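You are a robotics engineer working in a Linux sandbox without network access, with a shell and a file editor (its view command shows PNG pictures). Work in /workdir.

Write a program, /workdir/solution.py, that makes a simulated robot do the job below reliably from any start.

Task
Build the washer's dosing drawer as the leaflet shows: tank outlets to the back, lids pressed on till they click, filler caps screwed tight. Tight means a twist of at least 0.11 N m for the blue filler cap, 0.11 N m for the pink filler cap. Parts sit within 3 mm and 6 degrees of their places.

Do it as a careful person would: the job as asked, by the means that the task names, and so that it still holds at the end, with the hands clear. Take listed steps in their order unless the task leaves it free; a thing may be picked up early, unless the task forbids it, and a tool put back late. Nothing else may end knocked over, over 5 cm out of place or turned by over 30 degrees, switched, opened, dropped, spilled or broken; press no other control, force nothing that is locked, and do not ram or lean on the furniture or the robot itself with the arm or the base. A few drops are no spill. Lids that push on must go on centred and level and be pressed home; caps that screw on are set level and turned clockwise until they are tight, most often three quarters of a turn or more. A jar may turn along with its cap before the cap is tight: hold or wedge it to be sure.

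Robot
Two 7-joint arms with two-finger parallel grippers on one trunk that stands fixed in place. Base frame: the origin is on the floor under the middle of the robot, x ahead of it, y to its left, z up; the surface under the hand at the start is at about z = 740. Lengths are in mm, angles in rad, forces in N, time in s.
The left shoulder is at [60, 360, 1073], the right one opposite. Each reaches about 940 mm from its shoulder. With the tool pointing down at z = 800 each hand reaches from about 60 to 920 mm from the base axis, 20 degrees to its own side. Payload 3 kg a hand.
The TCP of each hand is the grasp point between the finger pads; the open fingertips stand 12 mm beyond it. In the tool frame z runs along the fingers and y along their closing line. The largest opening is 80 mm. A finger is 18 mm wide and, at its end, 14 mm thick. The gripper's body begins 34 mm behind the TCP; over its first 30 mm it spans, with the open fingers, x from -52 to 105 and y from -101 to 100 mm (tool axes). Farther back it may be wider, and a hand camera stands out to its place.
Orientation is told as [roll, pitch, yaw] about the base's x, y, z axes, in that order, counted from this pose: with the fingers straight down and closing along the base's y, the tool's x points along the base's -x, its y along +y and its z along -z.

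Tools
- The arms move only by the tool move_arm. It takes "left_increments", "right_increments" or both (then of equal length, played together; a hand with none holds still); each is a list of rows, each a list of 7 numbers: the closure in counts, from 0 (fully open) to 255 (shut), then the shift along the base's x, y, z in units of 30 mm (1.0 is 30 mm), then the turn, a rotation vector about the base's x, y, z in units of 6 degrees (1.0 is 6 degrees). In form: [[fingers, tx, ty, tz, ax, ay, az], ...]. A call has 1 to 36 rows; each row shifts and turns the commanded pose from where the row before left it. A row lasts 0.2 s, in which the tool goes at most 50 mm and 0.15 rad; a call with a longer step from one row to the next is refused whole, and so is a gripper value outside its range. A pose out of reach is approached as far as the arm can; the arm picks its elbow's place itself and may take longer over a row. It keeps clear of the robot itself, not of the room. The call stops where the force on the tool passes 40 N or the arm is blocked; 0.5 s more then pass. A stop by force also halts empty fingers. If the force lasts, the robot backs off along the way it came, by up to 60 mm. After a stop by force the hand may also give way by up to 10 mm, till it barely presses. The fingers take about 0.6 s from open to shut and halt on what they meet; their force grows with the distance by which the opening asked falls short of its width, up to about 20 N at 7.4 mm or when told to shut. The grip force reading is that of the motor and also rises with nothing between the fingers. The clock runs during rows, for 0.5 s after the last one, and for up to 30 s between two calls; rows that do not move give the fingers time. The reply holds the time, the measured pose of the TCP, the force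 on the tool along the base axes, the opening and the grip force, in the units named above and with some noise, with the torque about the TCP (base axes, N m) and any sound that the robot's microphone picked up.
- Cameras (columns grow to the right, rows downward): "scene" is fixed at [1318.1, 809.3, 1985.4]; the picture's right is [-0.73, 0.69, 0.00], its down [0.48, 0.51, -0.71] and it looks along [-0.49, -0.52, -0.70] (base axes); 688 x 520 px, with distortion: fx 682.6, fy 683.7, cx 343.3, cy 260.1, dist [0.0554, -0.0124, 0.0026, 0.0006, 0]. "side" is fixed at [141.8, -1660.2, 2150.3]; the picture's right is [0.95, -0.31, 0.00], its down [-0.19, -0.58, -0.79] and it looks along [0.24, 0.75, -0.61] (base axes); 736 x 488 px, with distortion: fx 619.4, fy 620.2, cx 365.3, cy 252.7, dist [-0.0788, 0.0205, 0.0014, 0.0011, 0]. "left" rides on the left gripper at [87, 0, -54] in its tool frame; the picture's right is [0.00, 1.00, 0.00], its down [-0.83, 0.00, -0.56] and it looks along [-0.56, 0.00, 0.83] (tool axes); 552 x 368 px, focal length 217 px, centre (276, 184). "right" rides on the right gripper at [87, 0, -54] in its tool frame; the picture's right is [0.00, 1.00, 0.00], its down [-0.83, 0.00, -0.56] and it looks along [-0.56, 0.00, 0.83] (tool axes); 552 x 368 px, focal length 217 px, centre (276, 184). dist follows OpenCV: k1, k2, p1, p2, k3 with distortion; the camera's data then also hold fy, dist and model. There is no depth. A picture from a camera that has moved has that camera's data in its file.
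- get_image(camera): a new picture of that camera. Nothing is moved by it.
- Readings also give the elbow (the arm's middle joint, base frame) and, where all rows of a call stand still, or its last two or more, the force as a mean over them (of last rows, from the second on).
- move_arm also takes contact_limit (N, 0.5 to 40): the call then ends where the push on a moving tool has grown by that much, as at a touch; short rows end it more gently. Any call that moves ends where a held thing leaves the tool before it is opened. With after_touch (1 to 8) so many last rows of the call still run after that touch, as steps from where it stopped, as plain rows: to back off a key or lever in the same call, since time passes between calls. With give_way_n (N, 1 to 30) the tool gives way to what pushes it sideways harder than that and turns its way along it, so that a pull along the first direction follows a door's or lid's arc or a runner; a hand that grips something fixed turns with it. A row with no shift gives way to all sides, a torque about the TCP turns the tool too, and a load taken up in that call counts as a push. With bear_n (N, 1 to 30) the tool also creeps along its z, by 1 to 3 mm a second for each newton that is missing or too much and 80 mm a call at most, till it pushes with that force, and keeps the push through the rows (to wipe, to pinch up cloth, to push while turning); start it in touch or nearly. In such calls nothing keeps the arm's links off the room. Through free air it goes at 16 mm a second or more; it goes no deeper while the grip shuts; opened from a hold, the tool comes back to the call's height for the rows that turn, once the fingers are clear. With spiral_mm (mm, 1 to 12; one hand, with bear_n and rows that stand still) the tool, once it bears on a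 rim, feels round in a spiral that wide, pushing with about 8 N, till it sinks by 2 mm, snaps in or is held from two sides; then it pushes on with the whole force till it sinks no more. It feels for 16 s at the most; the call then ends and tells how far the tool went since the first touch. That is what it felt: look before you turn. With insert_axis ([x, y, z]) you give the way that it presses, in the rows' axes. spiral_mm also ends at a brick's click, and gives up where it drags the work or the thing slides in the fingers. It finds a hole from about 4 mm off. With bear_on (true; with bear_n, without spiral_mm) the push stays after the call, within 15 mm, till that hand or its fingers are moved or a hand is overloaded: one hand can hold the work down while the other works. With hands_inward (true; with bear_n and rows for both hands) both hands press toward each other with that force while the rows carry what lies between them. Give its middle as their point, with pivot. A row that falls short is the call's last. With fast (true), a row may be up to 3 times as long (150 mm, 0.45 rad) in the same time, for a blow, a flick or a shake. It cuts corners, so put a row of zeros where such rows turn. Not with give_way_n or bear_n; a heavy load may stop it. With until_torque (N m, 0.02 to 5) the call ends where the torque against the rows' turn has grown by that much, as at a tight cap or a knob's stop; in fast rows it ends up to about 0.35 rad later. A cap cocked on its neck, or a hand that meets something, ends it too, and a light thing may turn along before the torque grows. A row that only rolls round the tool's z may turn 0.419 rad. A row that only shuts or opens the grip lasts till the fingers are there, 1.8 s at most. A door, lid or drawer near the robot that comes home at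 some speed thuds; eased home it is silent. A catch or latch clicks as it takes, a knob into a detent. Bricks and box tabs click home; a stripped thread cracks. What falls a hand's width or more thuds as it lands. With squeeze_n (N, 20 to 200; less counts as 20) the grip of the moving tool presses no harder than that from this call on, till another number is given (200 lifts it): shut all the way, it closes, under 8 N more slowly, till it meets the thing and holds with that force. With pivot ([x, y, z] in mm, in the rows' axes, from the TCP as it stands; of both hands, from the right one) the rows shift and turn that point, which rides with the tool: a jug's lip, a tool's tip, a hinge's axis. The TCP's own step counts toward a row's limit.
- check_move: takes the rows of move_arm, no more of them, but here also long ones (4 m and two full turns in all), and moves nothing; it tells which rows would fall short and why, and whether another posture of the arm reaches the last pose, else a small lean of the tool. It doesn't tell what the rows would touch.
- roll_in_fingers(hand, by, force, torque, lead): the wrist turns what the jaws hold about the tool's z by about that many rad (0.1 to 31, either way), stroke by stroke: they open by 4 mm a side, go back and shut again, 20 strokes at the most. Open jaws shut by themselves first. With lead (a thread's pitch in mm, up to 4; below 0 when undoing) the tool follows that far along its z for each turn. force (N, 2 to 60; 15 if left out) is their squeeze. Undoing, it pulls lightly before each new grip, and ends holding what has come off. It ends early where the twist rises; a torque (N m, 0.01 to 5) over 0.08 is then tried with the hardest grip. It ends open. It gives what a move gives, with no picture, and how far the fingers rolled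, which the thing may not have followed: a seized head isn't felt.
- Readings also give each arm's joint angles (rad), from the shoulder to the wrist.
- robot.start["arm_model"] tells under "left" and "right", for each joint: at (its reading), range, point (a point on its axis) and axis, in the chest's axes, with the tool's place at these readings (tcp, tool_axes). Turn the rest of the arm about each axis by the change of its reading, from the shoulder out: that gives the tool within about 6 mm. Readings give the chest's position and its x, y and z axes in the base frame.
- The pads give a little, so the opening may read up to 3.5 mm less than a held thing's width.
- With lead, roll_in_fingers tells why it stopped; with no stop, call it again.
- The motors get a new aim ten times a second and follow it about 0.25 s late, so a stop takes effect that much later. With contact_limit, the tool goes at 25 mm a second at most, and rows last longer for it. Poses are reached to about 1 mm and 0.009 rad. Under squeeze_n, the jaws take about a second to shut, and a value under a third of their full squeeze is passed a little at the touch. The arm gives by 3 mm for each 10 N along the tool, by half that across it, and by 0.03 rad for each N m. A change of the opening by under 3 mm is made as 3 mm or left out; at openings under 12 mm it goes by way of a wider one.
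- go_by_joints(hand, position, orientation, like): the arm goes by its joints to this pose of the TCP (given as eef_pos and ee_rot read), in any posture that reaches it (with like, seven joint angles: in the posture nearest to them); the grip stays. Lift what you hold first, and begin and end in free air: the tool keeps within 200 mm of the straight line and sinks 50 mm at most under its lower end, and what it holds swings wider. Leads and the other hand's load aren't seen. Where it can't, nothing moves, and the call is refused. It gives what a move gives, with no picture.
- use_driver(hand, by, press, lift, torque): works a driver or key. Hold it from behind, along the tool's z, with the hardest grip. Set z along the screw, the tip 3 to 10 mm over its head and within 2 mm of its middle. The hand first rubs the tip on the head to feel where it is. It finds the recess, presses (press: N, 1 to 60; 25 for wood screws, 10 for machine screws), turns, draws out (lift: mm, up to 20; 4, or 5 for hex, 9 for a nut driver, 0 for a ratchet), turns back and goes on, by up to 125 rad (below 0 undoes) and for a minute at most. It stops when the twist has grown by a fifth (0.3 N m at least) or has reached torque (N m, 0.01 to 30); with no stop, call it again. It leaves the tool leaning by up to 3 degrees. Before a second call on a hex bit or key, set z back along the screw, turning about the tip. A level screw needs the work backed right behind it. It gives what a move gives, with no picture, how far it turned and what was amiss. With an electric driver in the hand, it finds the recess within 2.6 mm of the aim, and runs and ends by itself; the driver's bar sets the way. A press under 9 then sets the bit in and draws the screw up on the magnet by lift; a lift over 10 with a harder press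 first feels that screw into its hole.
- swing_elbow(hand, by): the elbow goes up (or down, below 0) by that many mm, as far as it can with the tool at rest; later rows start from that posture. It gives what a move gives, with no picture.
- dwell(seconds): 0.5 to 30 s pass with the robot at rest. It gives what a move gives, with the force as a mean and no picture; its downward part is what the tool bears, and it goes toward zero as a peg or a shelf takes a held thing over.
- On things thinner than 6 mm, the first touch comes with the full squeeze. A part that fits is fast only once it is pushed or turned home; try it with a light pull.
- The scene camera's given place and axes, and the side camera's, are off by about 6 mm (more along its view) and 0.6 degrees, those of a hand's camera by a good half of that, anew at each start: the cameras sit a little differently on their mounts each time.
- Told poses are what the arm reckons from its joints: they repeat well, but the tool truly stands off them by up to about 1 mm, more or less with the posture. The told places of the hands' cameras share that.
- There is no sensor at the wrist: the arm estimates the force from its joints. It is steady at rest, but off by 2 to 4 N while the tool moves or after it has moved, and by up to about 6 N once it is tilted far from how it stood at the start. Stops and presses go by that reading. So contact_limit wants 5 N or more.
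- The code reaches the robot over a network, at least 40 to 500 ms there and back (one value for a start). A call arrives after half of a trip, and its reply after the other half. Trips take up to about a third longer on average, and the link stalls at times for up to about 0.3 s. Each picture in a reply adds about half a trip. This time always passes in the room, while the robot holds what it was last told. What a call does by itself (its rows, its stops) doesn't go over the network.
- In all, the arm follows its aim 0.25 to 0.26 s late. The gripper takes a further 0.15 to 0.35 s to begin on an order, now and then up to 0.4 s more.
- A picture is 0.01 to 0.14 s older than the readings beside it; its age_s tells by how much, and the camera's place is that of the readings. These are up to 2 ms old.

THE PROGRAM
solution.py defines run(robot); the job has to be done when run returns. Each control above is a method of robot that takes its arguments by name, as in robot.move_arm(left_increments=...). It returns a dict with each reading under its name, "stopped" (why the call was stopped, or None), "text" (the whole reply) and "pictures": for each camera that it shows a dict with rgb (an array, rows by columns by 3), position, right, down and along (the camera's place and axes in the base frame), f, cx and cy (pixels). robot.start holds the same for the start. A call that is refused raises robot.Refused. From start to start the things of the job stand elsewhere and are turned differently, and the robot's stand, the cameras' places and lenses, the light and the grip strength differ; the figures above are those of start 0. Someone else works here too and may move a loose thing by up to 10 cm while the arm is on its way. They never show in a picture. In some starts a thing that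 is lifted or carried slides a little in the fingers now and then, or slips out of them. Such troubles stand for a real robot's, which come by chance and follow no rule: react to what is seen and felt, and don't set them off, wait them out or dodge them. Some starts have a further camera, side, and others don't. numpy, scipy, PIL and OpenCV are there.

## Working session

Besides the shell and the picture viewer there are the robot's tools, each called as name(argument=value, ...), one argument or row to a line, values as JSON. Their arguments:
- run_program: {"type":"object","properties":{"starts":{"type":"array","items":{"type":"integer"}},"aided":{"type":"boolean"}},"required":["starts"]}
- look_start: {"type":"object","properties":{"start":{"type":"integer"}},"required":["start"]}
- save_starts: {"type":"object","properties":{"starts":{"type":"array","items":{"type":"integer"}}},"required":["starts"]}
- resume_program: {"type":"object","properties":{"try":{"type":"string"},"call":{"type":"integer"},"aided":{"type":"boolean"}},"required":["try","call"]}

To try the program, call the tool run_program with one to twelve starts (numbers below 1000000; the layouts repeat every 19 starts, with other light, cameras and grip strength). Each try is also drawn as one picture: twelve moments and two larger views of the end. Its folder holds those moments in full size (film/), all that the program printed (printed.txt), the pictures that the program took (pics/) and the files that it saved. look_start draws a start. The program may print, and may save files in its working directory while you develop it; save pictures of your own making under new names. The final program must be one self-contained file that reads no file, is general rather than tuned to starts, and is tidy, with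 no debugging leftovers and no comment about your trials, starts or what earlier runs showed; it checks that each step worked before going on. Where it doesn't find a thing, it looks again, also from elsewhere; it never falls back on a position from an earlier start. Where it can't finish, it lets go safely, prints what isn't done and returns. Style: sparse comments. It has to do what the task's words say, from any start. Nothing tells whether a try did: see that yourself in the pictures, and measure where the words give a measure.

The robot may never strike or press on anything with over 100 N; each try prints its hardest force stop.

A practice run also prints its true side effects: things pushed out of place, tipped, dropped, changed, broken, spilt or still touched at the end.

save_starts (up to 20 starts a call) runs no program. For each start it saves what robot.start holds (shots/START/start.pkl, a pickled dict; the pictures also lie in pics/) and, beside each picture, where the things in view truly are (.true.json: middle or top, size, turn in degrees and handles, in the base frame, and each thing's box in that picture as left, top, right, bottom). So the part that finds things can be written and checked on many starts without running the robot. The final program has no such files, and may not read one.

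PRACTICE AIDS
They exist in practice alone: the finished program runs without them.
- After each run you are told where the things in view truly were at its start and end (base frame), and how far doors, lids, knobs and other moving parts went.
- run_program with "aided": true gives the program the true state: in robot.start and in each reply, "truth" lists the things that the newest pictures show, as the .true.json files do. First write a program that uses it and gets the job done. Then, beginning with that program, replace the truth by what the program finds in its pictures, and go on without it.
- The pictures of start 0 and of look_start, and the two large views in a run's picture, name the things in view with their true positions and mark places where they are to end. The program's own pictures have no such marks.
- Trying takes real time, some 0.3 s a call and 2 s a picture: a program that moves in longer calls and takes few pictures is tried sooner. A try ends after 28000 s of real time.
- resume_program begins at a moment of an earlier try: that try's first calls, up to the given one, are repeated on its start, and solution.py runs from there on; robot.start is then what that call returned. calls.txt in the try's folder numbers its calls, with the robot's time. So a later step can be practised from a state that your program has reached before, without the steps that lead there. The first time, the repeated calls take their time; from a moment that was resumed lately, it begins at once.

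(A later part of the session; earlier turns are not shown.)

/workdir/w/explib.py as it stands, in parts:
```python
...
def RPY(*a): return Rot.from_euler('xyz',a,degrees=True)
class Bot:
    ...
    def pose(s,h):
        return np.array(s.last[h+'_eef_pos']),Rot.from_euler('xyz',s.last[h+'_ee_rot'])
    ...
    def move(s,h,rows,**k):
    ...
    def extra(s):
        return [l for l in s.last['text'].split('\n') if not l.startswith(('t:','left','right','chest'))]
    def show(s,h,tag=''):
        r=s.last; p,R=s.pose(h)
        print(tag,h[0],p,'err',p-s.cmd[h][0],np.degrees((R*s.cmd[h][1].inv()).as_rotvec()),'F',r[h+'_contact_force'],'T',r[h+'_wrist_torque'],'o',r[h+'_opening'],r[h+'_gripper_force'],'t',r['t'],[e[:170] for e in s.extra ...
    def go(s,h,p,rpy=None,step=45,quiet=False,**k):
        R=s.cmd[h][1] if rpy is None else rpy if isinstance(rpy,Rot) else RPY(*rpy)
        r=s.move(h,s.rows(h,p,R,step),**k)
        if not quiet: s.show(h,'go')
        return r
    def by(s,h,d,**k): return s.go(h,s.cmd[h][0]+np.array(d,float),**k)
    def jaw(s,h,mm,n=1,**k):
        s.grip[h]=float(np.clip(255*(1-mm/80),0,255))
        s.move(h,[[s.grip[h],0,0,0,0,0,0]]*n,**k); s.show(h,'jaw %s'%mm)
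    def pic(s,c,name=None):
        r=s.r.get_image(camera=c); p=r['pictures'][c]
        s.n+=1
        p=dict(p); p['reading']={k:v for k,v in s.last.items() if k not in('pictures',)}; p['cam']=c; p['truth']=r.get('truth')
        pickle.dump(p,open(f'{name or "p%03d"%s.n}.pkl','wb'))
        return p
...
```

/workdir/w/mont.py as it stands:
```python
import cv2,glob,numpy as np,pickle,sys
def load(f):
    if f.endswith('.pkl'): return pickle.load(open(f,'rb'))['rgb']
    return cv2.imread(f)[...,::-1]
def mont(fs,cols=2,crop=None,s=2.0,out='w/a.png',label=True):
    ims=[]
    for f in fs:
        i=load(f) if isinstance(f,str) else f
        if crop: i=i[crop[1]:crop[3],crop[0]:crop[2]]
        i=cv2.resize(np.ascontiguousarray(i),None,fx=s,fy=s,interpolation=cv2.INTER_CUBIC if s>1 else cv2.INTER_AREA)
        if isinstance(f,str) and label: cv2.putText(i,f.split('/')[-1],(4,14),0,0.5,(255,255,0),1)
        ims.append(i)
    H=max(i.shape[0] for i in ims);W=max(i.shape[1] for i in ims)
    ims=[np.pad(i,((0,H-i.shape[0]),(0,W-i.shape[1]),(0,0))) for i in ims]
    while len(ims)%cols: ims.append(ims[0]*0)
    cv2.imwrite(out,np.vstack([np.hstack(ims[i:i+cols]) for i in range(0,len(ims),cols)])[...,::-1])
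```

View /workdir/w/b.png

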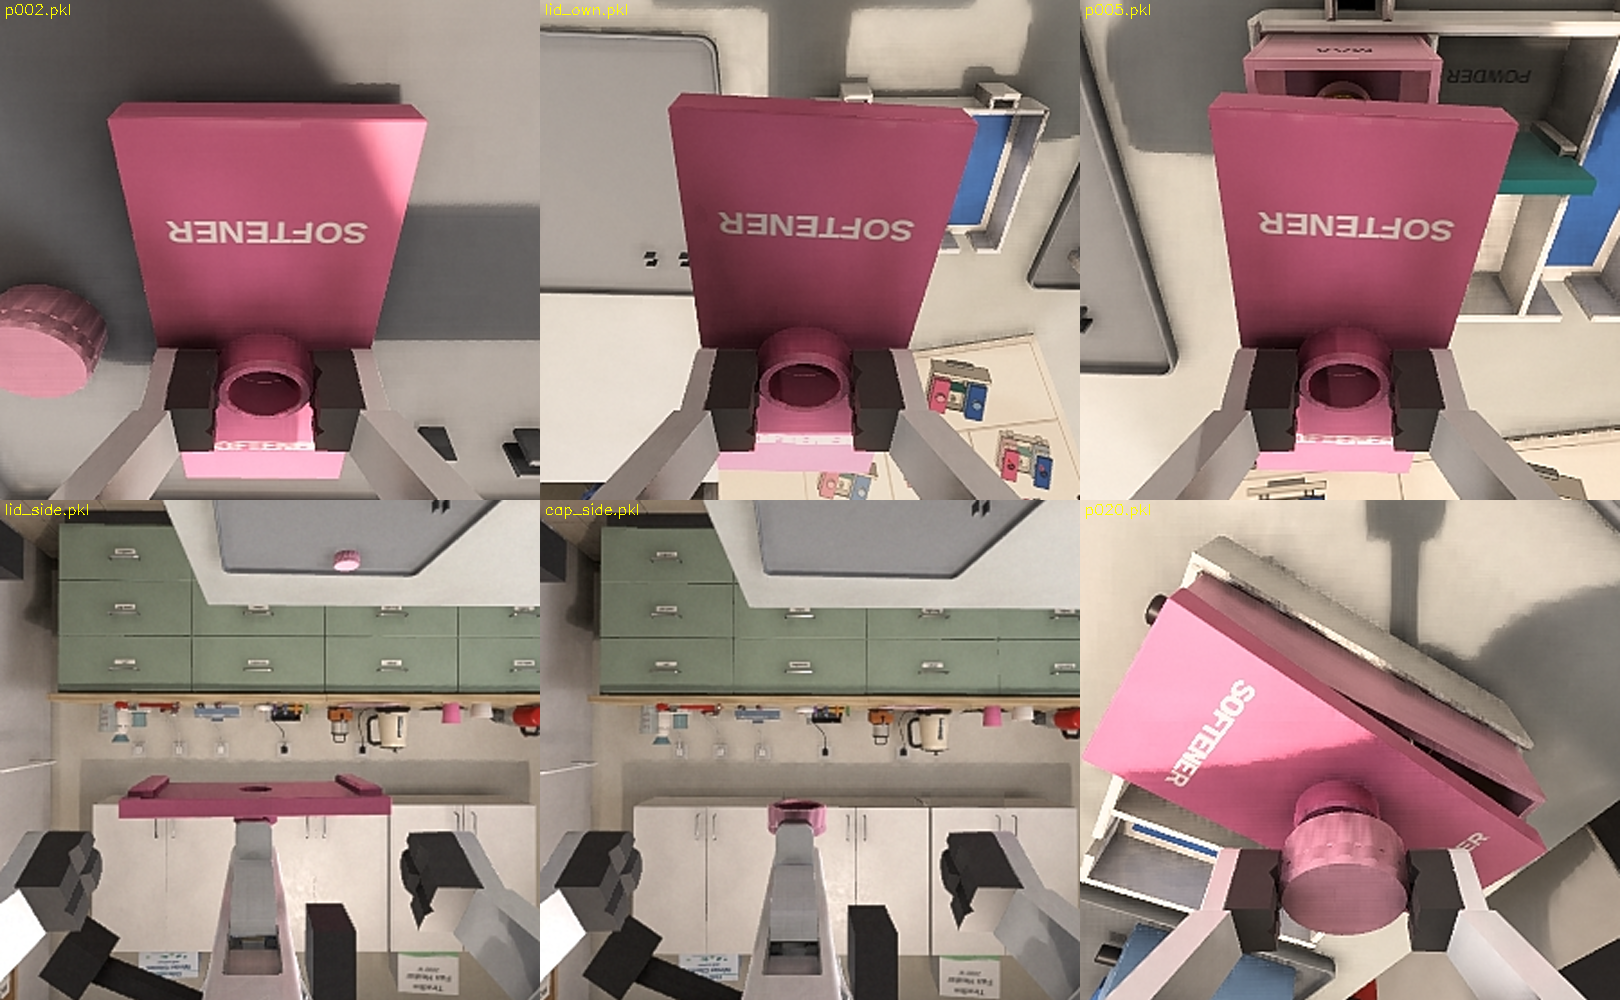

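```bash
cd /workdir; cat w/explib.py > solution.py; cat >> solution.py <<'E'
def run(robot):
    b=Bot(robot); h='right'
    b.cmd[h]=(np.array([635.4,-72.5,888.]),RPY(0,0,90)); b.jaw(h,60)
    T=np.array([600,-73,744.])
    b.go(h,[631.94,-334.,840],(0,0,-0.78),quiet=True); b.pic(h)
    b.go(h,[631.94,-334.,759],step=15); b.jaw(h,0); b.pic(h)
    b.by(h,[0,0,110],step=15,quiet=True)
    b.go(h,T+[0,0,120],(0,0,0),quiet=True); b.pic(h)
    b.go(h,T+[0,0,82],step=15); b.pic(h)
    b.go(h,T+[0,0,60],step=3,contact_limit=7); b.pic(h)
    for i in range(6): b.by(h,[0,0,-2]); b.pic(h)
    b.by(h,[0,0,10])
    b.jaw(h,66); b.by(h,[0,0,90],quiet=True); b.jaw(h,46); b.pic(h)
    b.go(h,[632.51,-395.55,840],(0,0,0),quiet=True); b.pic(h)
    b.go(h,[632.51,-395.55,760],step=15,quiet=True); b.jaw(h,0); b.pic(h)
    b.by(h,[0,0,110],step=15,quiet=True)
    b.go(h,T+[0,0,130],(0,0,120),quiet=True); b.pic(h)
    b.go(h,T+[0,0,102],step=15); b.pic(h)
    b.go(h,T+[0,0,80],step=3,contact_limit=6); b.pic(h)
E
```

```text
(no output)
```

resume_program(
  try="009_start0",
  call=99,
)

```text
start 0: the program ran to its end; ended at 176 s after 42 calls; force stops 0; side effects: dd cap1 is still touched; picture: runs/011_start0/film.png
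truly, at the start (base frame, mm): drawer tub middle [644.0, -12.0, 758.0], turned 37.0 degrees; blue tank middle [573.0, 196.0, 774.0], turned -92.0 degrees; filter tube middle [518.0, 364.0, 768.0], turned -92.0 degrees; level float middle [575.0, 358.0, 752.0], turned -92.0 degrees; pink tank middle [579.0, -232.0, 774.0], turned -92.0 degrees; filter tube middle [513.0, -395.0, 768.0], turned -92.0 degrees; level float middle [570.0, -393.0, 752.0], turned -92.0 degrees; gel flap middle [697.0, -254.0, 768.0], turned -92.0 degrees; drawer front middle [700.0, 270.0, 779.0], turned -92.0 degrees; blue tank lid middle [568.0, 282.0, 755.0], turned -92.0 degrees; blue filler cap middle [638.0, 356.0, 751.0], turned -92.0 degrees; pink tank lid middle [632.0, -335.0, 755.0], turned 89.0 degrees; pink filler cap middle [633.0, -396.0, 751.0], turned -92.0 degrees; softener parts tray middle [611.0, -311.0, 748.0], turned -92.0 degrees; detergent parts tray middle [610.0, 273.0, 746.0], turned -92.0 degrees
truly, at the end (base frame, mm): drawer tub middle [596.0, -12.0, 758.0], turned -90.0 degrees; blue tank middle [573.0, 196.0, 774.0], turned -92.0 degrees; filter tube middle [518.0, 364.0, 768.0], turned -92.0 degrees; level float middle [575.0, 358.0, 752.0], turned -92.0 degrees; pink tank middle [608.0, -72.0, 774.0], turned -90.0 degrees; gel flap middle [582.0, -12.0, 768.0], turned -90.0 degrees; drawer front middle [700.0, 270.0, 779.0], turned -92.0 degrees; blue tank lid middle [568.0, 282.0, 755.0], turned -92.0 degrees; blue filler cap middle [638.0, 356.0, 751.0], turned -92.0 degrees; pink tank lid middle [600.0, -72.0, 813.0], turned 90.0 degrees; pink filler cap middle [600.0, -72.0, 828.0], turned 28.0 degrees; softener parts tray middle [611.0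, -311.0, 748.0], turned -92.0 degrees; detergent parts tray middle [610.0, 273.0, 746.0], turned -92.0 degrees; drawer leaflet middle [965.0, -5.0, 873.0], turned -77.0 degrees
jaw 60 r [635.  -72.7 887.8] err [-0.4 -0.2 -0.2] [-0.   -0.11 -0.1 ] F [-0.3, 0.2, -0.1] T [0.01, -0.03, 0.14] o 59.7 0.1 t 131.0 
go r [ 631.6 -334.4  758.8] err [-0.34 -0.4  -0.2 ] [-0.12 -0.11  0.21] F [-0.4, -1.0, 3.1] T [0.08, -0.05, 0.25] o 59.7 0.0 t 136.3 
jaw 0 r [ 631.5 -334.4  758.9] err [-0.44 -0.4  -0.1 ] [-0.12 -0.11  0.21] F [-0.4, -1.0, 3.0] T [0.08, -0.04, 0.25] o 53.4 20.6 t 138.1 
go r [599.8 -73.  826.6] err [-0.2  0.   0.6] [-0.11 -0.11 -0.11] F [-0.2, -0.1, 1.8] T [-0.04, -0.08, 0.21] o 53.4 20.0 t 144.1 
go r [600.  -73.1 816.2] err [0. 0. 0.] [0. 0. 0.] F [0.8, -0.9, 2.4] T [0.0, 0.01, 0.06] o 53.4 19.8 t 146.4 ["stopped in row 7 (right hand): the force on the tool changed by as much as was asked; the commanded pose now lies on the row's line, as far along as the tool got"]
go r [600.1 -73.  816.1] err [0.1 0.1 1.9] [-0.   -0.11  0.  ] F [-0.7, -1.5, 6.6] T [0.0, 0.04, 0.06] o 53.4 19.8 t 147.6 
go r [600.3 -72.7 815.9] err [0.3 0.4 3.7] [ 0.17 -0.11  0.  ] F [-2.2, -2.0, 10.1] T [0.09, -0.02, 0.07] o 53.4 20.0 t 148.8 
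go r [600.5 -72.6 815.6] err [0.5 0.5 5.4] [ 0.4  -0.17  0.  ] F [-2.7, -2.2, 14.1] T [0.19, 0.0, 0.1] o 53.4 19.6 t 149.9 
go r [600.6 -72.4 815.5] err [0.6 0.7 7.3] [ 0.52 -0.29  0.  ] F [-3.7, -2.8, 16.3] T [0.23, 0.01, 0.09] o 53.4 20.3 t 151.1 
go r [600.9 -72.3 815.4] err [0.9 0.8 9.2] [ 0.63 -0.29  0.12] F [-4.9, -3.9, 20.3] T [0.24, 0.04, 0.11] o 53.4 20.3 t 152.4 
go r [601.  -72.1 815.1] err [ 1.   1.  10.9] [ 0.8  -0.4   0.23] F [-5.1, -3.4, 23.2] T [0.3, -0.01, 0.15] o 53.4 19.9 t 153.6 
go r [600.8 -72.3 815.9] err [0.8 0.8 1.7] [ 0.29 -0.12 -0.06] F [0.2, 0.4, 5.3] T [0.22, -0.16, 0.04] o 53.4 19.7 t 154.8 
jaw 66 r [600.7 -72.4 816. ] err [0.7 0.7 1.8] [ 0.29 -0.12 -0.06] F [-0.1, -0.1, 1.5] T [0.05, -0.16, 0.08] o 66.3 0.0 t 156.5 
jaw 46 r [600.1 -72.8 903.5] err [ 0.1  0.3 -0.7] [-0.11  0.17  0.  ] F [-0.2, -0.9, 2.1] T [0.08, -0.1, 0.04] o 46.4 0.1 t 158.8 
jaw 0 r [ 632.5 -395.5  760.1] err [-0.01  0.05  0.1 ] [-0.11  0.    0.  ] F [-0.4, -0.3, 1.6] T [0.03, 0.11, 0.16] o 31.2 20.3 t 165.5 
go r [599.6 -73.6 847.4] err [-0.4 -0.6  1.4] [ 0.3  -0.29 -0.19] F [-0.4, 0.3, 2.9] T [-0.16, 0.03, 0.23] o 31.2 20.0 t 173.1 
go r [599.9 -72.  836.5] err [0. 0. 0.] [0. 0. 0.] F [1.5, -0.9, 1.3] T [0.08, 0.13, 0.23] o 31.2 20.3 t 175.4 ["stopped in row 6 (right hand): the force on the tool changed by as much as was asked; the commanded pose now lies on the row's line, as far along as the tool got"]
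```

```bash
cd /workdir; cat runs/011_start0/calls.txt | tail -42 | tr '\n' ';'; python3 -c "
import sys; sys.path.insert(0,'w')
from mont import *
d='runs/011_start0/'
mont([d+n+'.pkl' for n in ['p004','p005','p011','p012','p015','p017']],3,(130,30,430,290),2.1,'w/b.png')
"
```

```text
100 131.0 s move_arm;101 134.1 s move_arm;102 134.3 s get_image;103 136.3 s move_arm;104 138.1 s move_arm;105 138.3 s get_image;106 140.7 s move_arm;107 142.5 s move_arm;108 142.7 s get_image;109 144.1 s move_arm;110 144.3 s get_image;111 146.4 s move_arm;112 146.6 s get_image;113 147.6 s move_arm;114 147.8 s get_image;115 148.8 s move_arm;116 149.0 s get_image;117 149.9 s move_arm;118 150.1 s get_image;119 151.1 s move_arm;120 151.4 s get_image;121 152.4 s move_arm;122 152.6 s get_image;123 153.6 s move_arm;124 153.8 s get_image;125 154.8 s move_arm;126 156.5 s move_arm;127 157.6 s move_arm;128 158.8 s move_arm;129 159.1 s get_image;130 161.5 s move_arm;131 161.7 s get_image;132 163.7 s move_arm;133 165.5 s move_arm;134 165.7 s get_image;135 168.1 s move_arm;136 171.8 s move_arm;137 171.9 s get_image;138 173.1 s move_arm;139 173.3 s get_image;140 175.4 s move_arm;141 175.5 s get_image;
```

View /workdir/w/b.png

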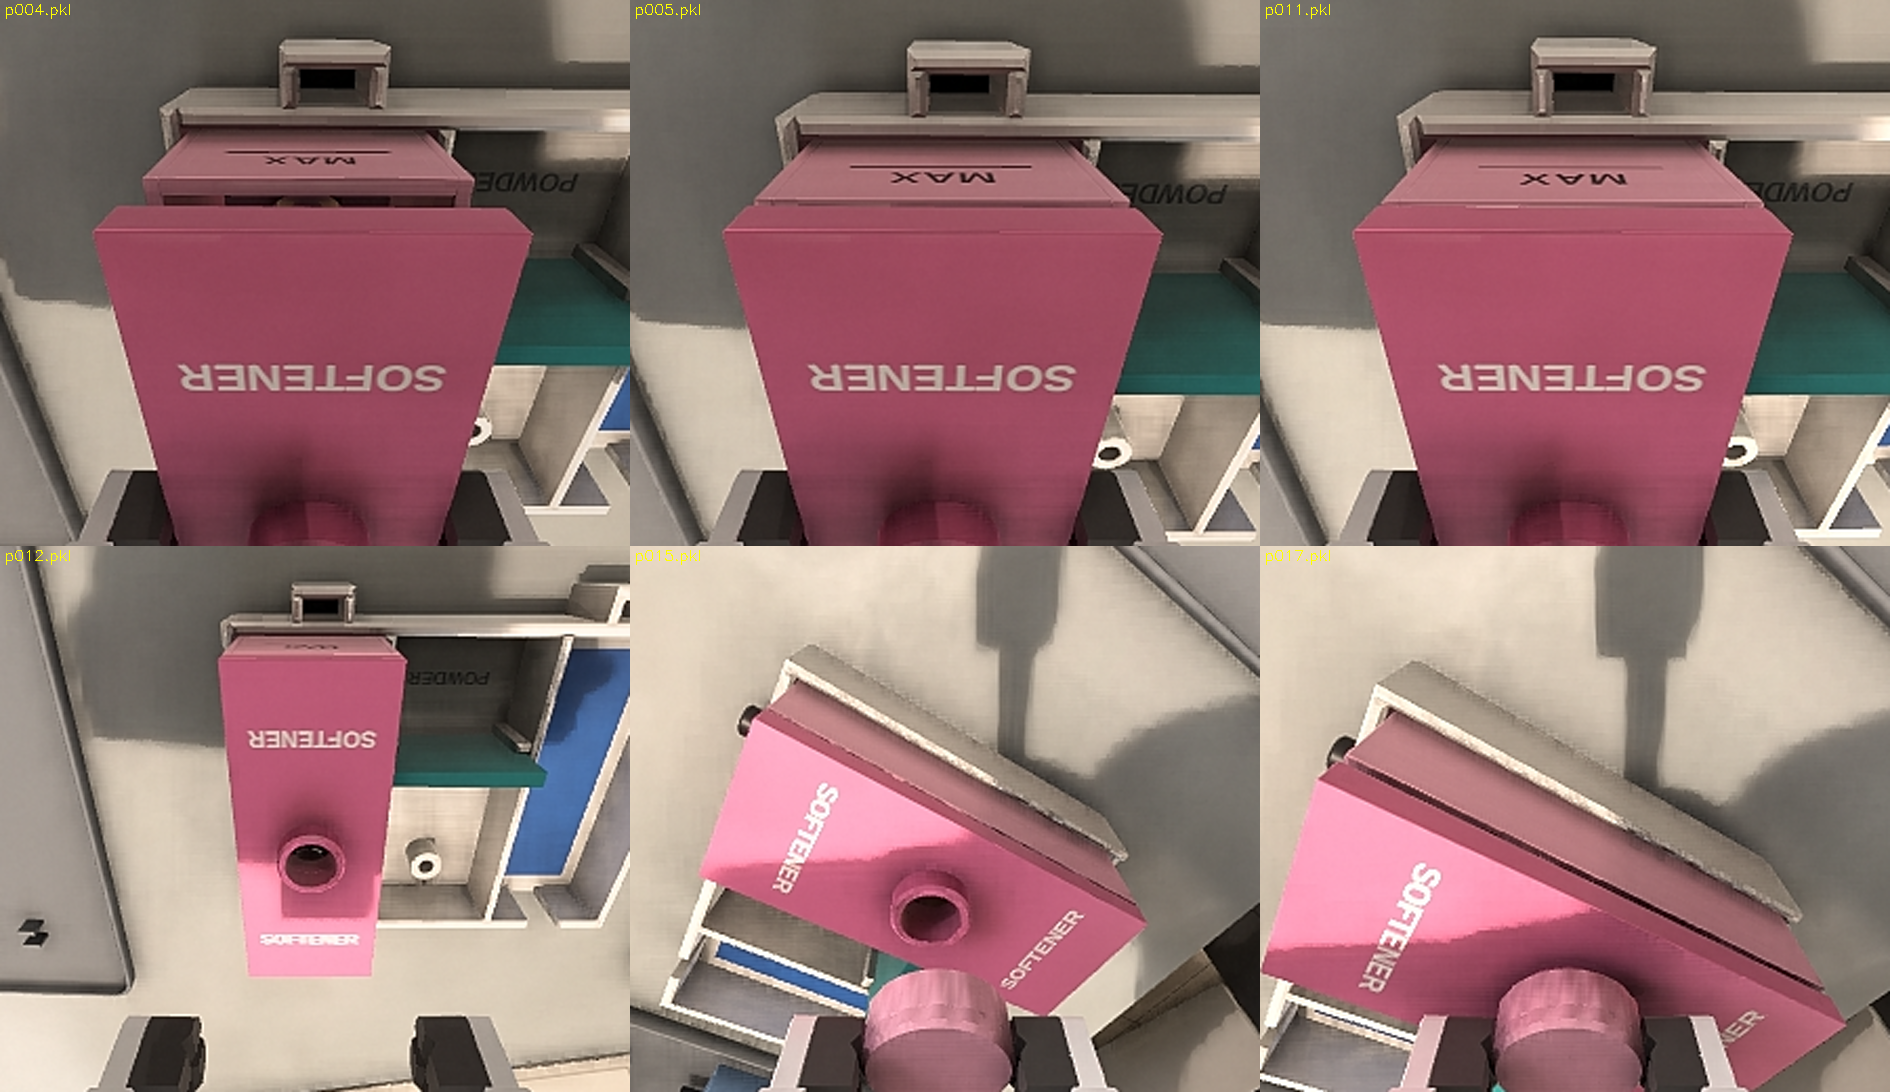

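```bash
cd /workdir; cat w/explib.py > solution.py; cat >> solution.py <<'E'
def run(robot):
    b=Bot(robot); h='right'
    robot.dwell(seconds=0.5)
    b.cmd[h]=(np.array([600,-73,904.2]),RPY(0,0,0)); b.jaw(h,4)
    T=np.array([600,-72.5,744.])
    b.go(h,T+[0,0,100],step=15)
    b.go(h,T+[0,0,80],step=3,contact_limit=7)
    for i in range(9):
        b.by(h,[0,0,-2])
    b.by(h,[0,0,50]); b.go(h,T+[0,0,120],(0,0,90));b.pic(h)
    print(b.last['text'])
E
```

```text
(no output)
```

resume_program(
  try="011_start0",
  call=128,
)

```text
start 0: the program ran to its end; ended at 177 s after 16 calls; force stops 0; side effects: none; picture: runs/012_start0/film.png
truly, at the start (base frame, mm): drawer tub middle [644.0, -12.0, 758.0], turned 37.0 degrees; blue tank middle [573.0, 196.0, 774.0], turned -92.0 degrees; filter tube middle [518.0, 364.0, 768.0], turned -92.0 degrees; level float middle [575.0, 358.0, 752.0], turned -92.0 degrees; pink tank middle [579.0, -232.0, 774.0], turned -92.0 degrees; filter tube middle [513.0, -395.0, 768.0], turned -92.0 degrees; level float middle [570.0, -393.0, 752.0], turned -92.0 degrees; gel flap middle [697.0, -254.0, 768.0], turned -92.0 degrees; drawer front middle [700.0, 270.0, 779.0], turned -92.0 degrees; blue tank lid middle [568.0, 282.0, 755.0], turned -92.0 degrees; blue filler cap middle [638.0, 356.0, 751.0], turned -92.0 degrees; pink tank lid middle [632.0, -335.0, 755.0], turned 89.0 degrees; pink filler cap middle [633.0, -396.0, 751.0], turned -92.0 degrees; softener parts tray middle [611.0, -311.0, 748.0], turned -92.0 degrees; detergent parts tray middle [610.0, 273.0, 746.0], turned -92.0 degrees
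truly, at the end (base frame, mm): drawer tub middle [597.0, -11.0, 758.0], turned -90.0 degrees; blue tank middle [573.0, 196.0, 774.0], turned -92.0 degrees; filter tube middle [518.0, 364.0, 768.0], turned -92.0 degrees; level float middle [575.0, 358.0, 752.0], turned -92.0 degrees; pink tank middle [609.0, -72.0, 774.0], turned -90.0 degrees; gel flap middle [583.0, -11.0, 768.0], turned -90.0 degrees; drawer front middle [700.0, 270.0, 779.0], turned -92.0 degrees; blue tank lid middle [568.0, 282.0, 755.0], turned -92.0 degrees; blue filler cap middle [638.0, 356.0, 751.0], turned -92.0 degrees; pink tank lid middle [602.0, -72.0, 812.0], turned 90.0 degrees; pink filler cap middle [633.0, -396.0, 751.0], turned -92.0 degrees; softener parts tray middle [611.0, -311.0, 748.0], turned -92.0 degrees; detergent parts tray middle [610.0, 273.0, 746.0], turned -92.0 degrees; drawer leaflet middle [965.0, -5.0, 873.0], turned -77.0 degrees
 [0.3, -0.4, 3.2] T [-0.03, -0.08, 0.26] o 4.7 0.1 t 163.1 
go r [600.1 -72.4 835.4] err [0. 0. 0.] [0. 0. 0.] F [-0.2, -1.4, 2.3] T [0.18, -0.03, 0.28] o 4.7 0.1 t 164.7 ['heard: snap', "stopped in row 5 (right hand): the force on the tool changed by as much as was asked; the commanded pose now lies on the row's line, as far along as the tool got"]
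go r [600.2 -72.4 835.3] err [0.1 0.  1.9] [ 0.11 -0.11 -0.  ] F [-1.3, -2.1, 6.0] T [0.19, -0.01, 0.28] o 4.7 0.0 t 165.6 
go r [600.3 -72.3 835.3] err [0.2 0.1 3.9] [ 0.11 -0.11 -0.  ] F [-2.7, -3.0, 10.1] T [0.19, 0.02, 0.27] o 4.7 0.0 t 166.5 
go r [600.6 -72.4 835.1] err [0.5 0.  5.7] [ 0.11 -0.17 -0.  ] F [-3.7, -3.6, 14.0] T [0.17, 0.04, 0.29] o 4.7 0.1 t 167.4 
go r [600.8 -72.4 835.1] err [0.7 0.  7.7] [ 0.11 -0.17 -0.  ] F [-3.7, -3.1, 17.5] T [0.17, 0.05, 0.29] o 4.7 0.0 t 168.3 
go r [600.9 -72.3 835. ] err [0.8 0.1 9.6] [ 0.23 -0.29 -0.  ] F [-5.4, -3.9, 21.7] T [0.16, 0.09, 0.28] o 4.7 0.0 t 169.2 
go r [601.  -72.3 835. ] err [ 0.9  0.1 11.6] [ 0.23 -0.29 -0.  ] F [-6.9, -4.9, 25.9] T [0.16, 0.11, 0.29] o 4.7 0.1 t 170.1 
go r [601.4 -71.8 834.9] err [ 1.3  0.6 13.5] [ 0.23 -0.29 -0.  ] F [-8.0, -5.5, 29.9] T [0.13, 0.14, 0.31] o 4.7 0.1 t 171.0 
go r [601.5 -71.7 834.9] err [ 1.4  0.7 15.5] [ 0.23 -0.46  0.  ] F [-6.3, -5.9, 33.1] T [0.12, 0.15, 0.32] o 4.7 0.0 t 171.9 
go r [601.6 -71.7 834.9] err [ 1.5  0.7 17.5] [ 0.23 -0.46  0.  ] F [-7.8, -6.9, 37.1] T [0.13, 0.2, 0.33] o 4.7 0.2 t 172.8 
go r [600.1 -72.6 866.8] err [ 0.  -0.2 -0.6] [ 0.11  0.06 -0.06] F [0.3, -1.1, 0.6] T [-0.06, -0.07, 0.08] o 4.7 0.2 t 173.9 
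go r [600.1 -72.7 863.8] err [ 0.1 -0.2 -0.2] [-0.11 -0.    0.53] F [0.0, -0.2, 1.1] T [0.0, -0.07, 0.14] o 4.7 0.0 t 176.9 
t: 176.9
left_eef_pos: [520.0, 299.9, 999.9]
left_ee_rot: [-0.002, -0.002, -1.569]
left_contact_force: [-1.7, 1.2, 0.9]
left_wrist_torque: [0.0, -0.2, 0.02]
left_opening: 80.0
left_gripper_force: 0.0
left_joint angles: [0.148, -0.154, -0.019, 2.443, -0.002, 0.853, -1.438]
left_elbow: [93.1, 356.9, 1398.1]
right_eef_pos: [600.1, -72.7, 863.8]
right_ee_rot: [0.0, 0.002, 1.58]
right_contact_force: [0.0, -0.2, 1.1]
right_wrist_torque: [0.0, -0.07, 0.14]
right_opening: 4.7
right_gripper_force: 0.0
right_joint angles: [0.0, 0.538, 0.508, 1.972, -0.387, 0.726, -0.836]
right_elbow: [283.9, -320.0, 1307.0]
right joints allow a turn about the tool's z of: [3.665, -3.142]
chest position: [0.2, 0.0, 1073.2]
chest axes: [[1.0, 0.0, 0.0], [0.0, 1.0, 0.0], [0.0, 0.0, 1.0]]
```

```bash
cd /workdir; cat w/explib.py > solution.py; cat >> solution.py <<'E'
def run(robot):
    b=Bot(robot); h='right'
    b.cmd[h]=(np.array([600.1,-72.5,864]),RPY(0,0,90)); b.jaw(h,46)
    T=np.array([601.5,-72,744.])
    b.go(h,[632.51,-395.55,860],(0,0,0),quiet=True)
    b.go(h,[632.51,-395.55,760],step=15,quiet=True); b.jaw(h,0)
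    b.by(h,[0,0,110],step=15,quiet=True)
    b.go(h,T+[0,0,130],(0,0,90),quiet=True)
    b.go(h,T+[0,0,130],(0,0,180),quiet=True); b.pic(h)
    b.go(h,T+[0,0,100],step=15); b.pic(h)
    b.go(h,T+[0,0,80],step=2,contact_limit=6); b.pic(h)
    for i in range(12):
        b.move(h,[[255,0,0,0,0,0,-1.25]]*3,bear_n=5); b.show(h,'turn'); print('    yaw',np.degrees(b.last[h+'_ee_rot'][2]))
    b.pic(h)
E
```

```text
(no output)
```

resume_program(
  try="012_start0",
  call=143,
)

```text
start 0: the program ran to its end; ended at 214 s after 25 calls; force stops 0; side effects: dd cap1 is still touched; picture: runs/013_start0/film.png
truly, at the start (base frame, mm): drawer tub middle [644.0, -12.0, 758.0], turned 37.0 degrees; blue tank middle [573.0, 196.0, 774.0], turned -92.0 degrees; filter tube middle [518.0, 364.0, 768.0], turned -92.0 degrees; level float middle [575.0, 358.0, 752.0], turned -92.0 degrees; pink tank middle [579.0, -232.0, 774.0], turned -92.0 degrees; filter tube middle [513.0, -395.0, 768.0], turned -92.0 degrees; level float middle [570.0, -393.0, 752.0], turned -92.0 degrees; gel flap middle [697.0, -254.0, 768.0], turned -92.0 degrees; drawer front middle [700.0, 270.0, 779.0], turned -92.0 degrees; blue tank lid middle [568.0, 282.0, 755.0], turned -92.0 degrees; blue filler cap middle [638.0, 356.0, 751.0], turned -92.0 degrees; pink tank lid middle [632.0, -335.0, 755.0], turned 89.0 degrees; pink filler cap middle [633.0, -396.0, 751.0], turned -92.0 degrees; softener parts tray middle [611.0, -311.0, 748.0], turned -92.0 degrees; detergent parts tray middle [610.0, 273.0, 746.0], turned -92.0 degrees
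truly, at the end (base frame, mm): drawer tub middle [596.0, -11.0, 758.0], turned -90.0 degrees; blue tank middle [573.0, 196.0, 774.0], turned -92.0 degrees; filter tube middle [518.0, 364.0, 768.0], turned -92.0 degrees; level float middle [575.0, 358.0, 752.0], turned -92.0 degrees; pink tank middle [609.0, -73.0, 774.0], turned -91.0 degrees; gel flap middle [583.0, -11.0, 768.0], turned -90.0 degrees; drawer front middle [700.0, 270.0, 779.0], turned -92.0 degrees; blue tank lid middle [568.0, 282.0, 755.0], turned -92.0 degrees; blue filler cap middle [638.0, 356.0, 751.0], turned -92.0 degrees; pink tank lid middle [601.0, -72.0, 812.0], turned 89.0 degrees; pink filler cap middle [601.0, -72.0, 824.0], turned 178.0 degrees; softener parts tray middle [611.0, -311.0, 748.0], turned -92.0 degrees; detergent parts tray middle [610.0, 273.0, 746.0], turned -92.0 degrees; drawer leaflet middle [965.0, -5.0, 873.0], turned -77.0 degrees
  0.3 ] F [0.0, -0.1, 1.1] T [0.0, -0.07, 0.12] o 46.0 0.0 t 178.4 
jaw 0 r [ 631.7 -395.8  759.4] err [-0.81 -0.25 -0.6 ] [ 0.   -0.17 -0.  ] F [-0.2, -0.2, 1.2] T [-0.1, 0.02, 0.19] o 31.6 19.6 t 185.1 
go r [601.1 -71.3 843.9] err [-0.4  0.7 -0.1] [0.11 0.11 0.32] F [-0.1, -0.2, 2.6] T [-0.23, 0.15, 0.16] o 31.6 19.8 t 195.3 
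go r [601.7 -71.7 834.1] err [0. 0. 0.] [0. 0. 0.] F [0.4, -0.2, 2.3] T [-0.18, 0.06, 0.18] o 31.6 20.2 t 197.8 ["stopped in row 8 (right hand): the force on the tool changed by as much as was asked; the commanded pose now lies on the row's line, as far along as the tool got"]
turn r [601.2 -71.9 834. ] err [-0.5 -0.2 -0.1] [ 0.02  0.05 -0.09] F [-0.3, -0.4, 4.1] T [-0.17, -0.06, 0.17] o 31.6 20.0 t 199.4 
    yaw 157.62068944048946
turn r [601.1 -72.1 833.8] err [-0.6 -0.4 -0.3] [-0.    0.08 -0.1 ] F [-0.1, -1.2, 5.1] T [-0.11, 0.14, 0.27] o 31.6 20.8 t 200.7 
    yaw 135.10344809184812
turn r [601.1 -71.8 833.6] err [-0.6 -0.1 -0.5] [0.11 0.04 0.11] F [1.3, -1.5, 4.8] T [-0.15, -0.06, 0.22] o 31.6 19.5 t 202.0 
    yaw 112.81538986125909
turn r [600.9 -71.5 833.4] err [-0.8  0.2 -0.7] [ 0.06  0.11 -0.19] F [-3.0, -1.6, 6.5] T [0.0, -0.13, 0.07] o 31.6 20.3 t 203.4 
    yaw 90.01166961505233
turn r [601.1 -71.3 833.3] err [-0.6  0.4 -0.8] [ 0.05 -0.02  0.02] F [-0.6, -0.4, 4.7] T [-0.08, -0.08, 0.2] o 31.6 19.5 t 204.7 
    yaw 67.7236113844633
turn r [600.9 -71.2 833.1] err [-0.8  0.5 -1. ] [ 0.16  0.   -0.29] F [-0.3, -0.5, 4.1] T [-0.02, -0.14, 0.27] o 31.6 20.1 t 205.9 
    yaw 44.919891138256546
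turn r [600.8 -71.  832.9] err [-0.9  0.7 -1.2] [ 0.02 -0.05 -0.13] F [-1.7, -0.9, 4.2] T [0.08, -0.19, 0.28] o 31.6 19.6 t 207.2 
    yaw 22.574537128154436
turn r [601.3 -71.2 832.7] err [-0.4  0.5 -1.4] [ 0.11 -0.06  0.02] F [-2.0, -1.3, 4.8] T [-0.19, -0.28, 0.09] o 31.6 19.7 t 208.5 
    yaw 0.2291831180523293
turn r [601.3 -70.9 832.5] err [-0.4  0.8 -1.6] [ 0.08 -0.1   0.12] F [-0.7, -0.5, 3.7] T [-0.09, 0.0, 0.07] o 31.6 19.4 t 209.8 
    yaw -22.17346667156286
turn r [601.3 -71.1 832.3] err [-0.4  0.6 -1.8] [-0.08 -0.08  0.1 ] F [-1.0, -0.5, 5.0] T [0.08, -0.02, 0.11] o 31.6 19.8 t 211.1 
    yaw -44.69070802020421
turn r [600.9 -71.3 831.7] err [-0.8  0.4 -2.4] [-0.11 -0.04 -0.09] F [-0.3, -1.2, 5.0] T [-0.08, 0.11, 0.18] o 31.6 20.2 t 212.4 
    yaw -67.37983670738481
turn r [601.3 -71.3 831.5] err [-0.4  0.4 -2.6] [-0.   -0.   -0.22] F [-0.3, 0.8, 4.0] T [-0.07, -0.01, 0.13] o 31.6 20.2 t 213.7 
    yaw -90.01166961505233
```

```bash
cd /workdir; cut -c1-260 runs/013_start0/printed.txt | head -24; tail -5 runs/013_start0/calls.txt
```

```text
jaw 46 r [600.2 -72.9 863.9] err [ 0.1 -0.4 -0.1] [-0.11 -0.    0.3 ] F [0.0, -0.1, 1.1] T [0.0, -0.07, 0.12] o 46.0 0.0 t 178.4 
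jaw 0 r [ 631.7 -395.8  759.4] err [-0.81 -0.25 -0.6 ] [ 0.   -0.17 -0.  ] F [-0.2, -0.2, 1.2] T [-0.1, 0.02, 0.19] o 31.6 19.6 t 185.1 
go r [601.1 -71.3 843.9] err [-0.4  0.7 -0.1] [0.11 0.11 0.32] F [-0.1, -0.2, 2.6] T [-0.23, 0.15, 0.16] o 31.6 19.8 t 195.3 
go r [601.7 -71.7 834.1] err [0. 0. 0.] [0. 0. 0.] F [0.4, -0.2, 2.3] T [-0.18, 0.06, 0.18] o 31.6 20.2 t 197.8 ["stopped in row 8 (right hand): the force on the tool changed by as much as was asked; the commanded pose now lies on the row's line, as far along 
turn r [601.2 -71.9 834. ] err [-0.5 -0.2 -0.1] [ 0.02  0.05 -0.09] F [-0.3, -0.4, 4.1] T [-0.17, -0.06, 0.17] o 31.6 20.0 t 199.4 
    yaw 157.62068944048946
turn r [601.1 -72.1 833.8] err [-0.6 -0.4 -0.3] [-0.    0.08 -0.1 ] F [-0.1, -1.2, 5.1] T [-0.11, 0.14, 0.27] o 31.6 20.8 t 200.7 
    yaw 135.10344809184812
turn r [601.1 -71.8 833.6] err [-0.6 -0.1 -0.5] [0.11 0.04 0.11] F [1.3, -1.5, 4.8] T [-0.15, -0.06, 0.22] o 31.6 19.5 t 202.0 
    yaw 112.81538986125909
turn r [600.9 -71.5 833.4] err [-0.8  0.2 -0.7] [ 0.06  0.11 -0.19] F [-3.0, -1.6, 6.5] T [0.0, -0.13, 0.07] o 31.6 20.3 t 203.4 
    yaw 90.01166961505233
turn r [601.1 -71.3 833.3] err [-0.6  0.4 -0.8] [ 0.05 -0.02  0.02] F [-0.6, -0.4, 4.7] T [-0.08, -0.08, 0.2] o 31.6 19.5 t 204.7 
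    yaw 67.7236113844633
turn r [600.9 -71.2 833.1] err [-0.8  0.5 -1. ] [ 0.16  0.   -0.29] F [-0.3, -0.5, 4.1] T [-0.02, -0.14, 0.27] o 31.6 20.1 t 205.9 
    yaw 44.919891138256546
turn r [600.8 -71.  832.9] err [-0.9  0.7 -1.2] [ 0.02 -0.05 -0.13] F [-1.7, -0.9, 4.2] T [0.08, -0.19, 0.28] o 31.6 19.6 t 207.2 
    yaw 22.574537128154436
turn r [601.3 -71.2 832.7] err [-0.4  0.5 -1.4] [ 0.11 -0.06  0.02] F [-2.0, -1.3, 4.8] T [-0.19, -0.28, 0.09] o 31.6 19.7 t 208.5 
    yaw 0.2291831180523293
turn r [601.3 -70.9 832.5] err [-0.4  0.8 -1.6] [ 0.08 -0.1   0.12] F [-0.7, -0.5, 3.7] T [-0.09, 0.0, 0.07] o 31.6 19.4 t 209.8 
    yaw -22.17346667156286
turn r [601.3 -71.1 832.3] err [-0.4  0.6 -1.8] [-0.08 -0.08  0.1 ] F [-1.0, -0.5, 5.0] T [0.08, -0.02, 0.11] o 31.6 19.8 t 211.1 
    yaw -44.69070802020421
164 209.8 s move_arm
165 211.1 s move_arm
166 212.4 s move_arm
167 213.7 s move_arm
168 213.9 s get_image
```

```bash
cd /workdir; cat w/explib.py > solution.py; cat >> solution.py <<'E'
def run(robot):
    b=Bot(robot); h='right'
    b.last=robot.dwell(seconds=.5)
    b.cmd[h]=b.pose(h); b.jaw(h,42)
    p=b.cmd[h][0]
    b.go(h,p,(0,0,40),quiet=True); b.go(h,p,(0,0,170),quiet=True)
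    b.jaw(h,0)
    for i in range(16):
        b.move(h,[[255,0,0,0,0,0,-1.25]]*2,bear_n=5); b.show(h,'turn %4.0f'%np.degrees(b.last[h+'_ee_rot'][2])); b.pic(h)
E
```

```text
(no output)
```

resume_program(
  try="013_start0",
  call=167,
)

```text
start 0: the program ran to its end; ended at 248 s after 37 calls; force stops 0; side effects: dd cap1 is still touched; picture: runs/014_start0/film.png
truly, at the start (base frame, mm): drawer tub middle [644.0, -12.0, 758.0], turned 37.0 degrees; blue tank middle [573.0, 196.0, 774.0], turned -92.0 degrees; filter tube middle [518.0, 364.0, 768.0], turned -92.0 degrees; level float middle [575.0, 358.0, 752.0], turned -92.0 degrees; pink tank middle [579.0, -232.0, 774.0], turned -92.0 degrees; filter tube middle [513.0, -395.0, 768.0], turned -92.0 degrees; level float middle [570.0, -393.0, 752.0], turned -92.0 degrees; gel flap middle [697.0, -254.0, 768.0], turned -92.0 degrees; drawer front middle [700.0, 270.0, 779.0], turned -92.0 degrees; blue tank lid middle [568.0, 282.0, 755.0], turned -92.0 degrees; blue filler cap middle [638.0, 356.0, 751.0], turned -92.0 degrees; pink tank lid middle [632.0, -335.0, 755.0], turned 89.0 degrees; pink filler cap middle [633.0, -396.0, 751.0], turned -92.0 degrees; softener parts tray middle [611.0, -311.0, 748.0], turned -92.0 degrees; detergent parts tray middle [610.0, 273.0, 746.0], turned -92.0 degrees
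truly, at the end (base frame, mm): drawer tub middle [596.0, -11.0, 758.0], turned -90.0 degrees; blue tank middle [573.0, 196.0, 774.0], turned -92.0 degrees; filter tube middle [518.0, 364.0, 768.0], turned -92.0 degrees; level float middle [575.0, 358.0, 752.0], turned -92.0 degrees; pink tank middle [608.0, -72.0, 774.0], turned -91.0 degrees; gel flap middle [583.0, -11.0, 768.0], turned -90.0 degrees; drawer front middle [700.0, 270.0, 779.0], turned -92.0 degrees; blue tank lid middle [568.0, 282.0, 755.0], turned -92.0 degrees; blue filler cap middle [638.0, 356.0, 751.0], turned -92.0 degrees; pink tank lid middle [601.0, -72.0, 812.0], turned 89.0 degrees; pink filler cap middle [601.0, -72.0, 822.0], turned -62.0 degrees; softener parts tray middle [611.0, -311.0, 748.0], turned -92.0 degrees; detergent parts tray middle [610.0, 273.0, 746.0], turned -92.0 degrees; drawer leaflet middle [965.0, -5.0, 873.0], turned -77.0 degrees
jaw 42 r [601.  -71.6 830. ] err [-0.4 -0.2 -1.9] [0. 0. 0.] F [-0.3, 0.3, 2.3] T [-0.05, 0.11, 0.21] o 42.5 0.0 t 216.2 
jaw 0 r [600.9 -71.5 830.4] err [-0.5 -0.1 -1.5] [0.13 0.09 0.11] F [-0.5, 1.0, 1.4] T [-0.22, -0.08, 0.16] o 31.2 19.7 t 226.1 
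turn  155 r [601.3 -71.1 830.1] err [-0.1  0.3 -1.8] [-0.03  0.2  -0.07] F [-0.2, -0.7, 5.7] T [-0.16, -0.03, 0.12] o 31.2 19.9 t 227.2 
turn  140 r [601.1 -71.5 830.1] err [-0.3 -0.1 -1.8] [0.24 0.1  0.03] F [1.1, 0.9, 3.1] T [-0.04, 0.07, 0.0] o 31.2 20.0 t 228.5 
turn  125 r [601.3 -71.3 829.9] err [-0.1  0.1 -2. ] [0.14 0.1  0.36] F [-1.4, -1.8, 4.9] T [-0.12, -0.02, 0.22] o 31.2 20.2 t 229.9 
turn  110 r [601.4 -71.2 829.8] err [ 0.   0.2 -2.1] [0.22 0.08 0.18] F [-1.3, 0.1, 4.8] T [-0.18, 0.04, 0.03] o 31.2 20.2 t 231.3 
turn   95 r [601.6 -71.2 829.7] err [ 0.2  0.2 -2.2] [0.23 0.02 0.4 ] F [-0.8, -1.0, 5.1] T [-0.06, -0.14, 0.23] o 31.2 20.0 t 232.7 
turn   80 r [601.6 -71.9 829.5] err [ 0.2 -0.5 -2.4] [ 0.28 -0.05  0.39] F [-1.4, 1.5, 4.2] T [-0.28, -0.17, 0.02] o 31.2 19.8 t 234.1 
turn   65 r [601.2 -71.5 829.4] err [-0.2 -0.1 -2.5] [ 0.21 -0.1   0.37] F [-1.0, -1.4, 3.2] T [0.09, -0.07, 0.1] o 31.2 19.9 t 235.5 
turn   50 r [601.3 -71.7 829.2] err [-0.1 -0.3 -2.7] [ 0.18 -0.15  0.42] F [-0.2, 0.1, 6.7] T [-0.13, 0.13, 0.08] o 31.2 19.7 t 236.8 
turn   35 r [601.4 -71.8 829.1] err [ 0.  -0.4 -2.8] [ 0.23 -0.12  0.18] F [-1.3, -0.9, 4.2] T [-0.11, -0.05, 0.22] o 31.2 20.0 t 238.2 
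turn   20 r [601.5 -71.9 829. ] err [ 0.1 -0.5 -2.9] [ 0.11 -0.14  0.17] F [-2.0, -0.8, 3.8] T [-0.19, -0.04, 0.42] o 31.2 20.2 t 239.6 
turn    5 r [601.3 -72.  829.1] err [-0.1 -0.6 -2.8] [ 0.13 -0.22  0.33] F [-1.1, -0.2, 5.7] T [-0.22, 0.14, 0.15] o 31.2 20.2 t 241.0 
turn  -10 r [601.3 -72.  828.9] err [-0.1 -0.6 -3. ] [-0.04 -0.23  0.32] F [-0.8, -0.8, 4.2] T [-0.14, -0.01, 0.0] o 31.2 20.3 t 242.4 
turn  -25 r [601.3 -72.1 828.8] err [-0.1 -0.7 -3.1] [-0.07 -0.16  0.19] F [-0.4, 0.3, 3.9] T [-0.07, 0.05, 0.06] o 31.2 19.7 t 243.8 
turn  -40 r [601.3 -71.6 828.7] err [-0.1 -0.2 -3.2] [-0.15 -0.18  0.29] F [1.2, -2.0, 4.2] T [0.11, -0.03, 0.12] o 31.2 19.9 t 245.1 
turn  -55 r [601.3 -71.7 828.6] err [-0.1 -0.3 -3.3] [-0.19 -0.13  0.4 ] F [0.4, -0.8, 3.8] T [0.0, 0.11, 0.08] o 31.2 20.6 t 246.5 
turn  -70 r [601.2 -71.8 828.2] err [-0.2 -0.4 -3.7] [-0.22 -0.08  0.21] F [-0.4, -0.7, 6.3] T [-0.08, 0.0, 0.28] o 31.2 20.2 t 247.9
```

```bash
cd /workdir; cut -c1-200 runs/014_start0/printed.txt | head -6; head -0 runs/014_start0/calls.txt; sed -n '168,174p' runs/014_start0/calls.txt
```

```text
jaw 42 r [601.  -71.6 830. ] err [-0.4 -0.2 -1.9] [0. 0. 0.] F [-0.3, 0.3, 2.3] T [-0.05, 0.11, 0.21] o 42.5 0.0 t 216.2 
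jaw 0 r [600.9 -71.5 830.4] err [-0.5 -0.1 -1.5] [0.13 0.09 0.11] F [-0.5, 1.0, 1.4] T [-0.22, -0.08, 0.16] o 31.2 19.7 t 226.1 
turn  155 r [601.3 -71.1 830.1] err [-0.1  0.3 -1.8] [-0.03  0.2  -0.07] F [-0.2, -0.7, 5.7] T [-0.16, -0.03, 0.12] o 31.2 19.9 t 227.2 
turn  140 r [601.1 -71.5 830.1] err [-0.3 -0.1 -1.8] [0.24 0.1  0.03] F [1.1, 0.9, 3.1] T [-0.04, 0.07, 0.0] o 31.2 20.0 t 228.5 
turn  125 r [601.3 -71.3 829.9] err [-0.1  0.1 -2. ] [0.14 0.1  0.36] F [-1.4, -1.8, 4.9] T [-0.12, -0.02, 0.22] o 31.2 20.2 t 229.9 
turn  110 r [601.4 -71.2 829.8] err [ 0.   0.2 -2.1] [0.22 0.08 0.18] F [-1.3, 0.1, 4.8] T [-0.18, 0.04, 0.03] o 31.2 20.2 t 231.3 
168 214.9 s dwell
169 216.2 s move_arm
170 220.3 s move_arm
171 224.5 s move_arm
172 226.1 s move_arm
173 227.2 s move_arm
174 227.3 s get_image
```

```bash
cd /workdir; cat w/explib.py > solution.py; cat >> solution.py <<'E'
def run(robot):
    b=Bot(robot); h='right'
    b.last=robot.dwell(seconds=.5)
    b.cmd[h]=b.pose(h); b.jaw(h,42)
    p=b.cmd[h][0]+[0,0,1]
    b.go(h,p,(0,0,40),quiet=True)
    b.pic(h)
    for tq in (0.15,0.15,0.25,0.5):
        b.last=robot.roll_in_fingers(hand=h,by=6.0,force=15,torque=tq,lead=3); b.show(h,'roll %s %4.0f'%(tq,np.degrees(b.last[h+'_ee_rot'][2]))); print(b.extra()); print([k for k in b.last])
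        p=b.pic(h); print([(t['name'],t['centre'],t['yaw']) for t in p['truth'] if t['name'] in('pink filler cap','drawer tub')])
E
```

```text
(no output)
```

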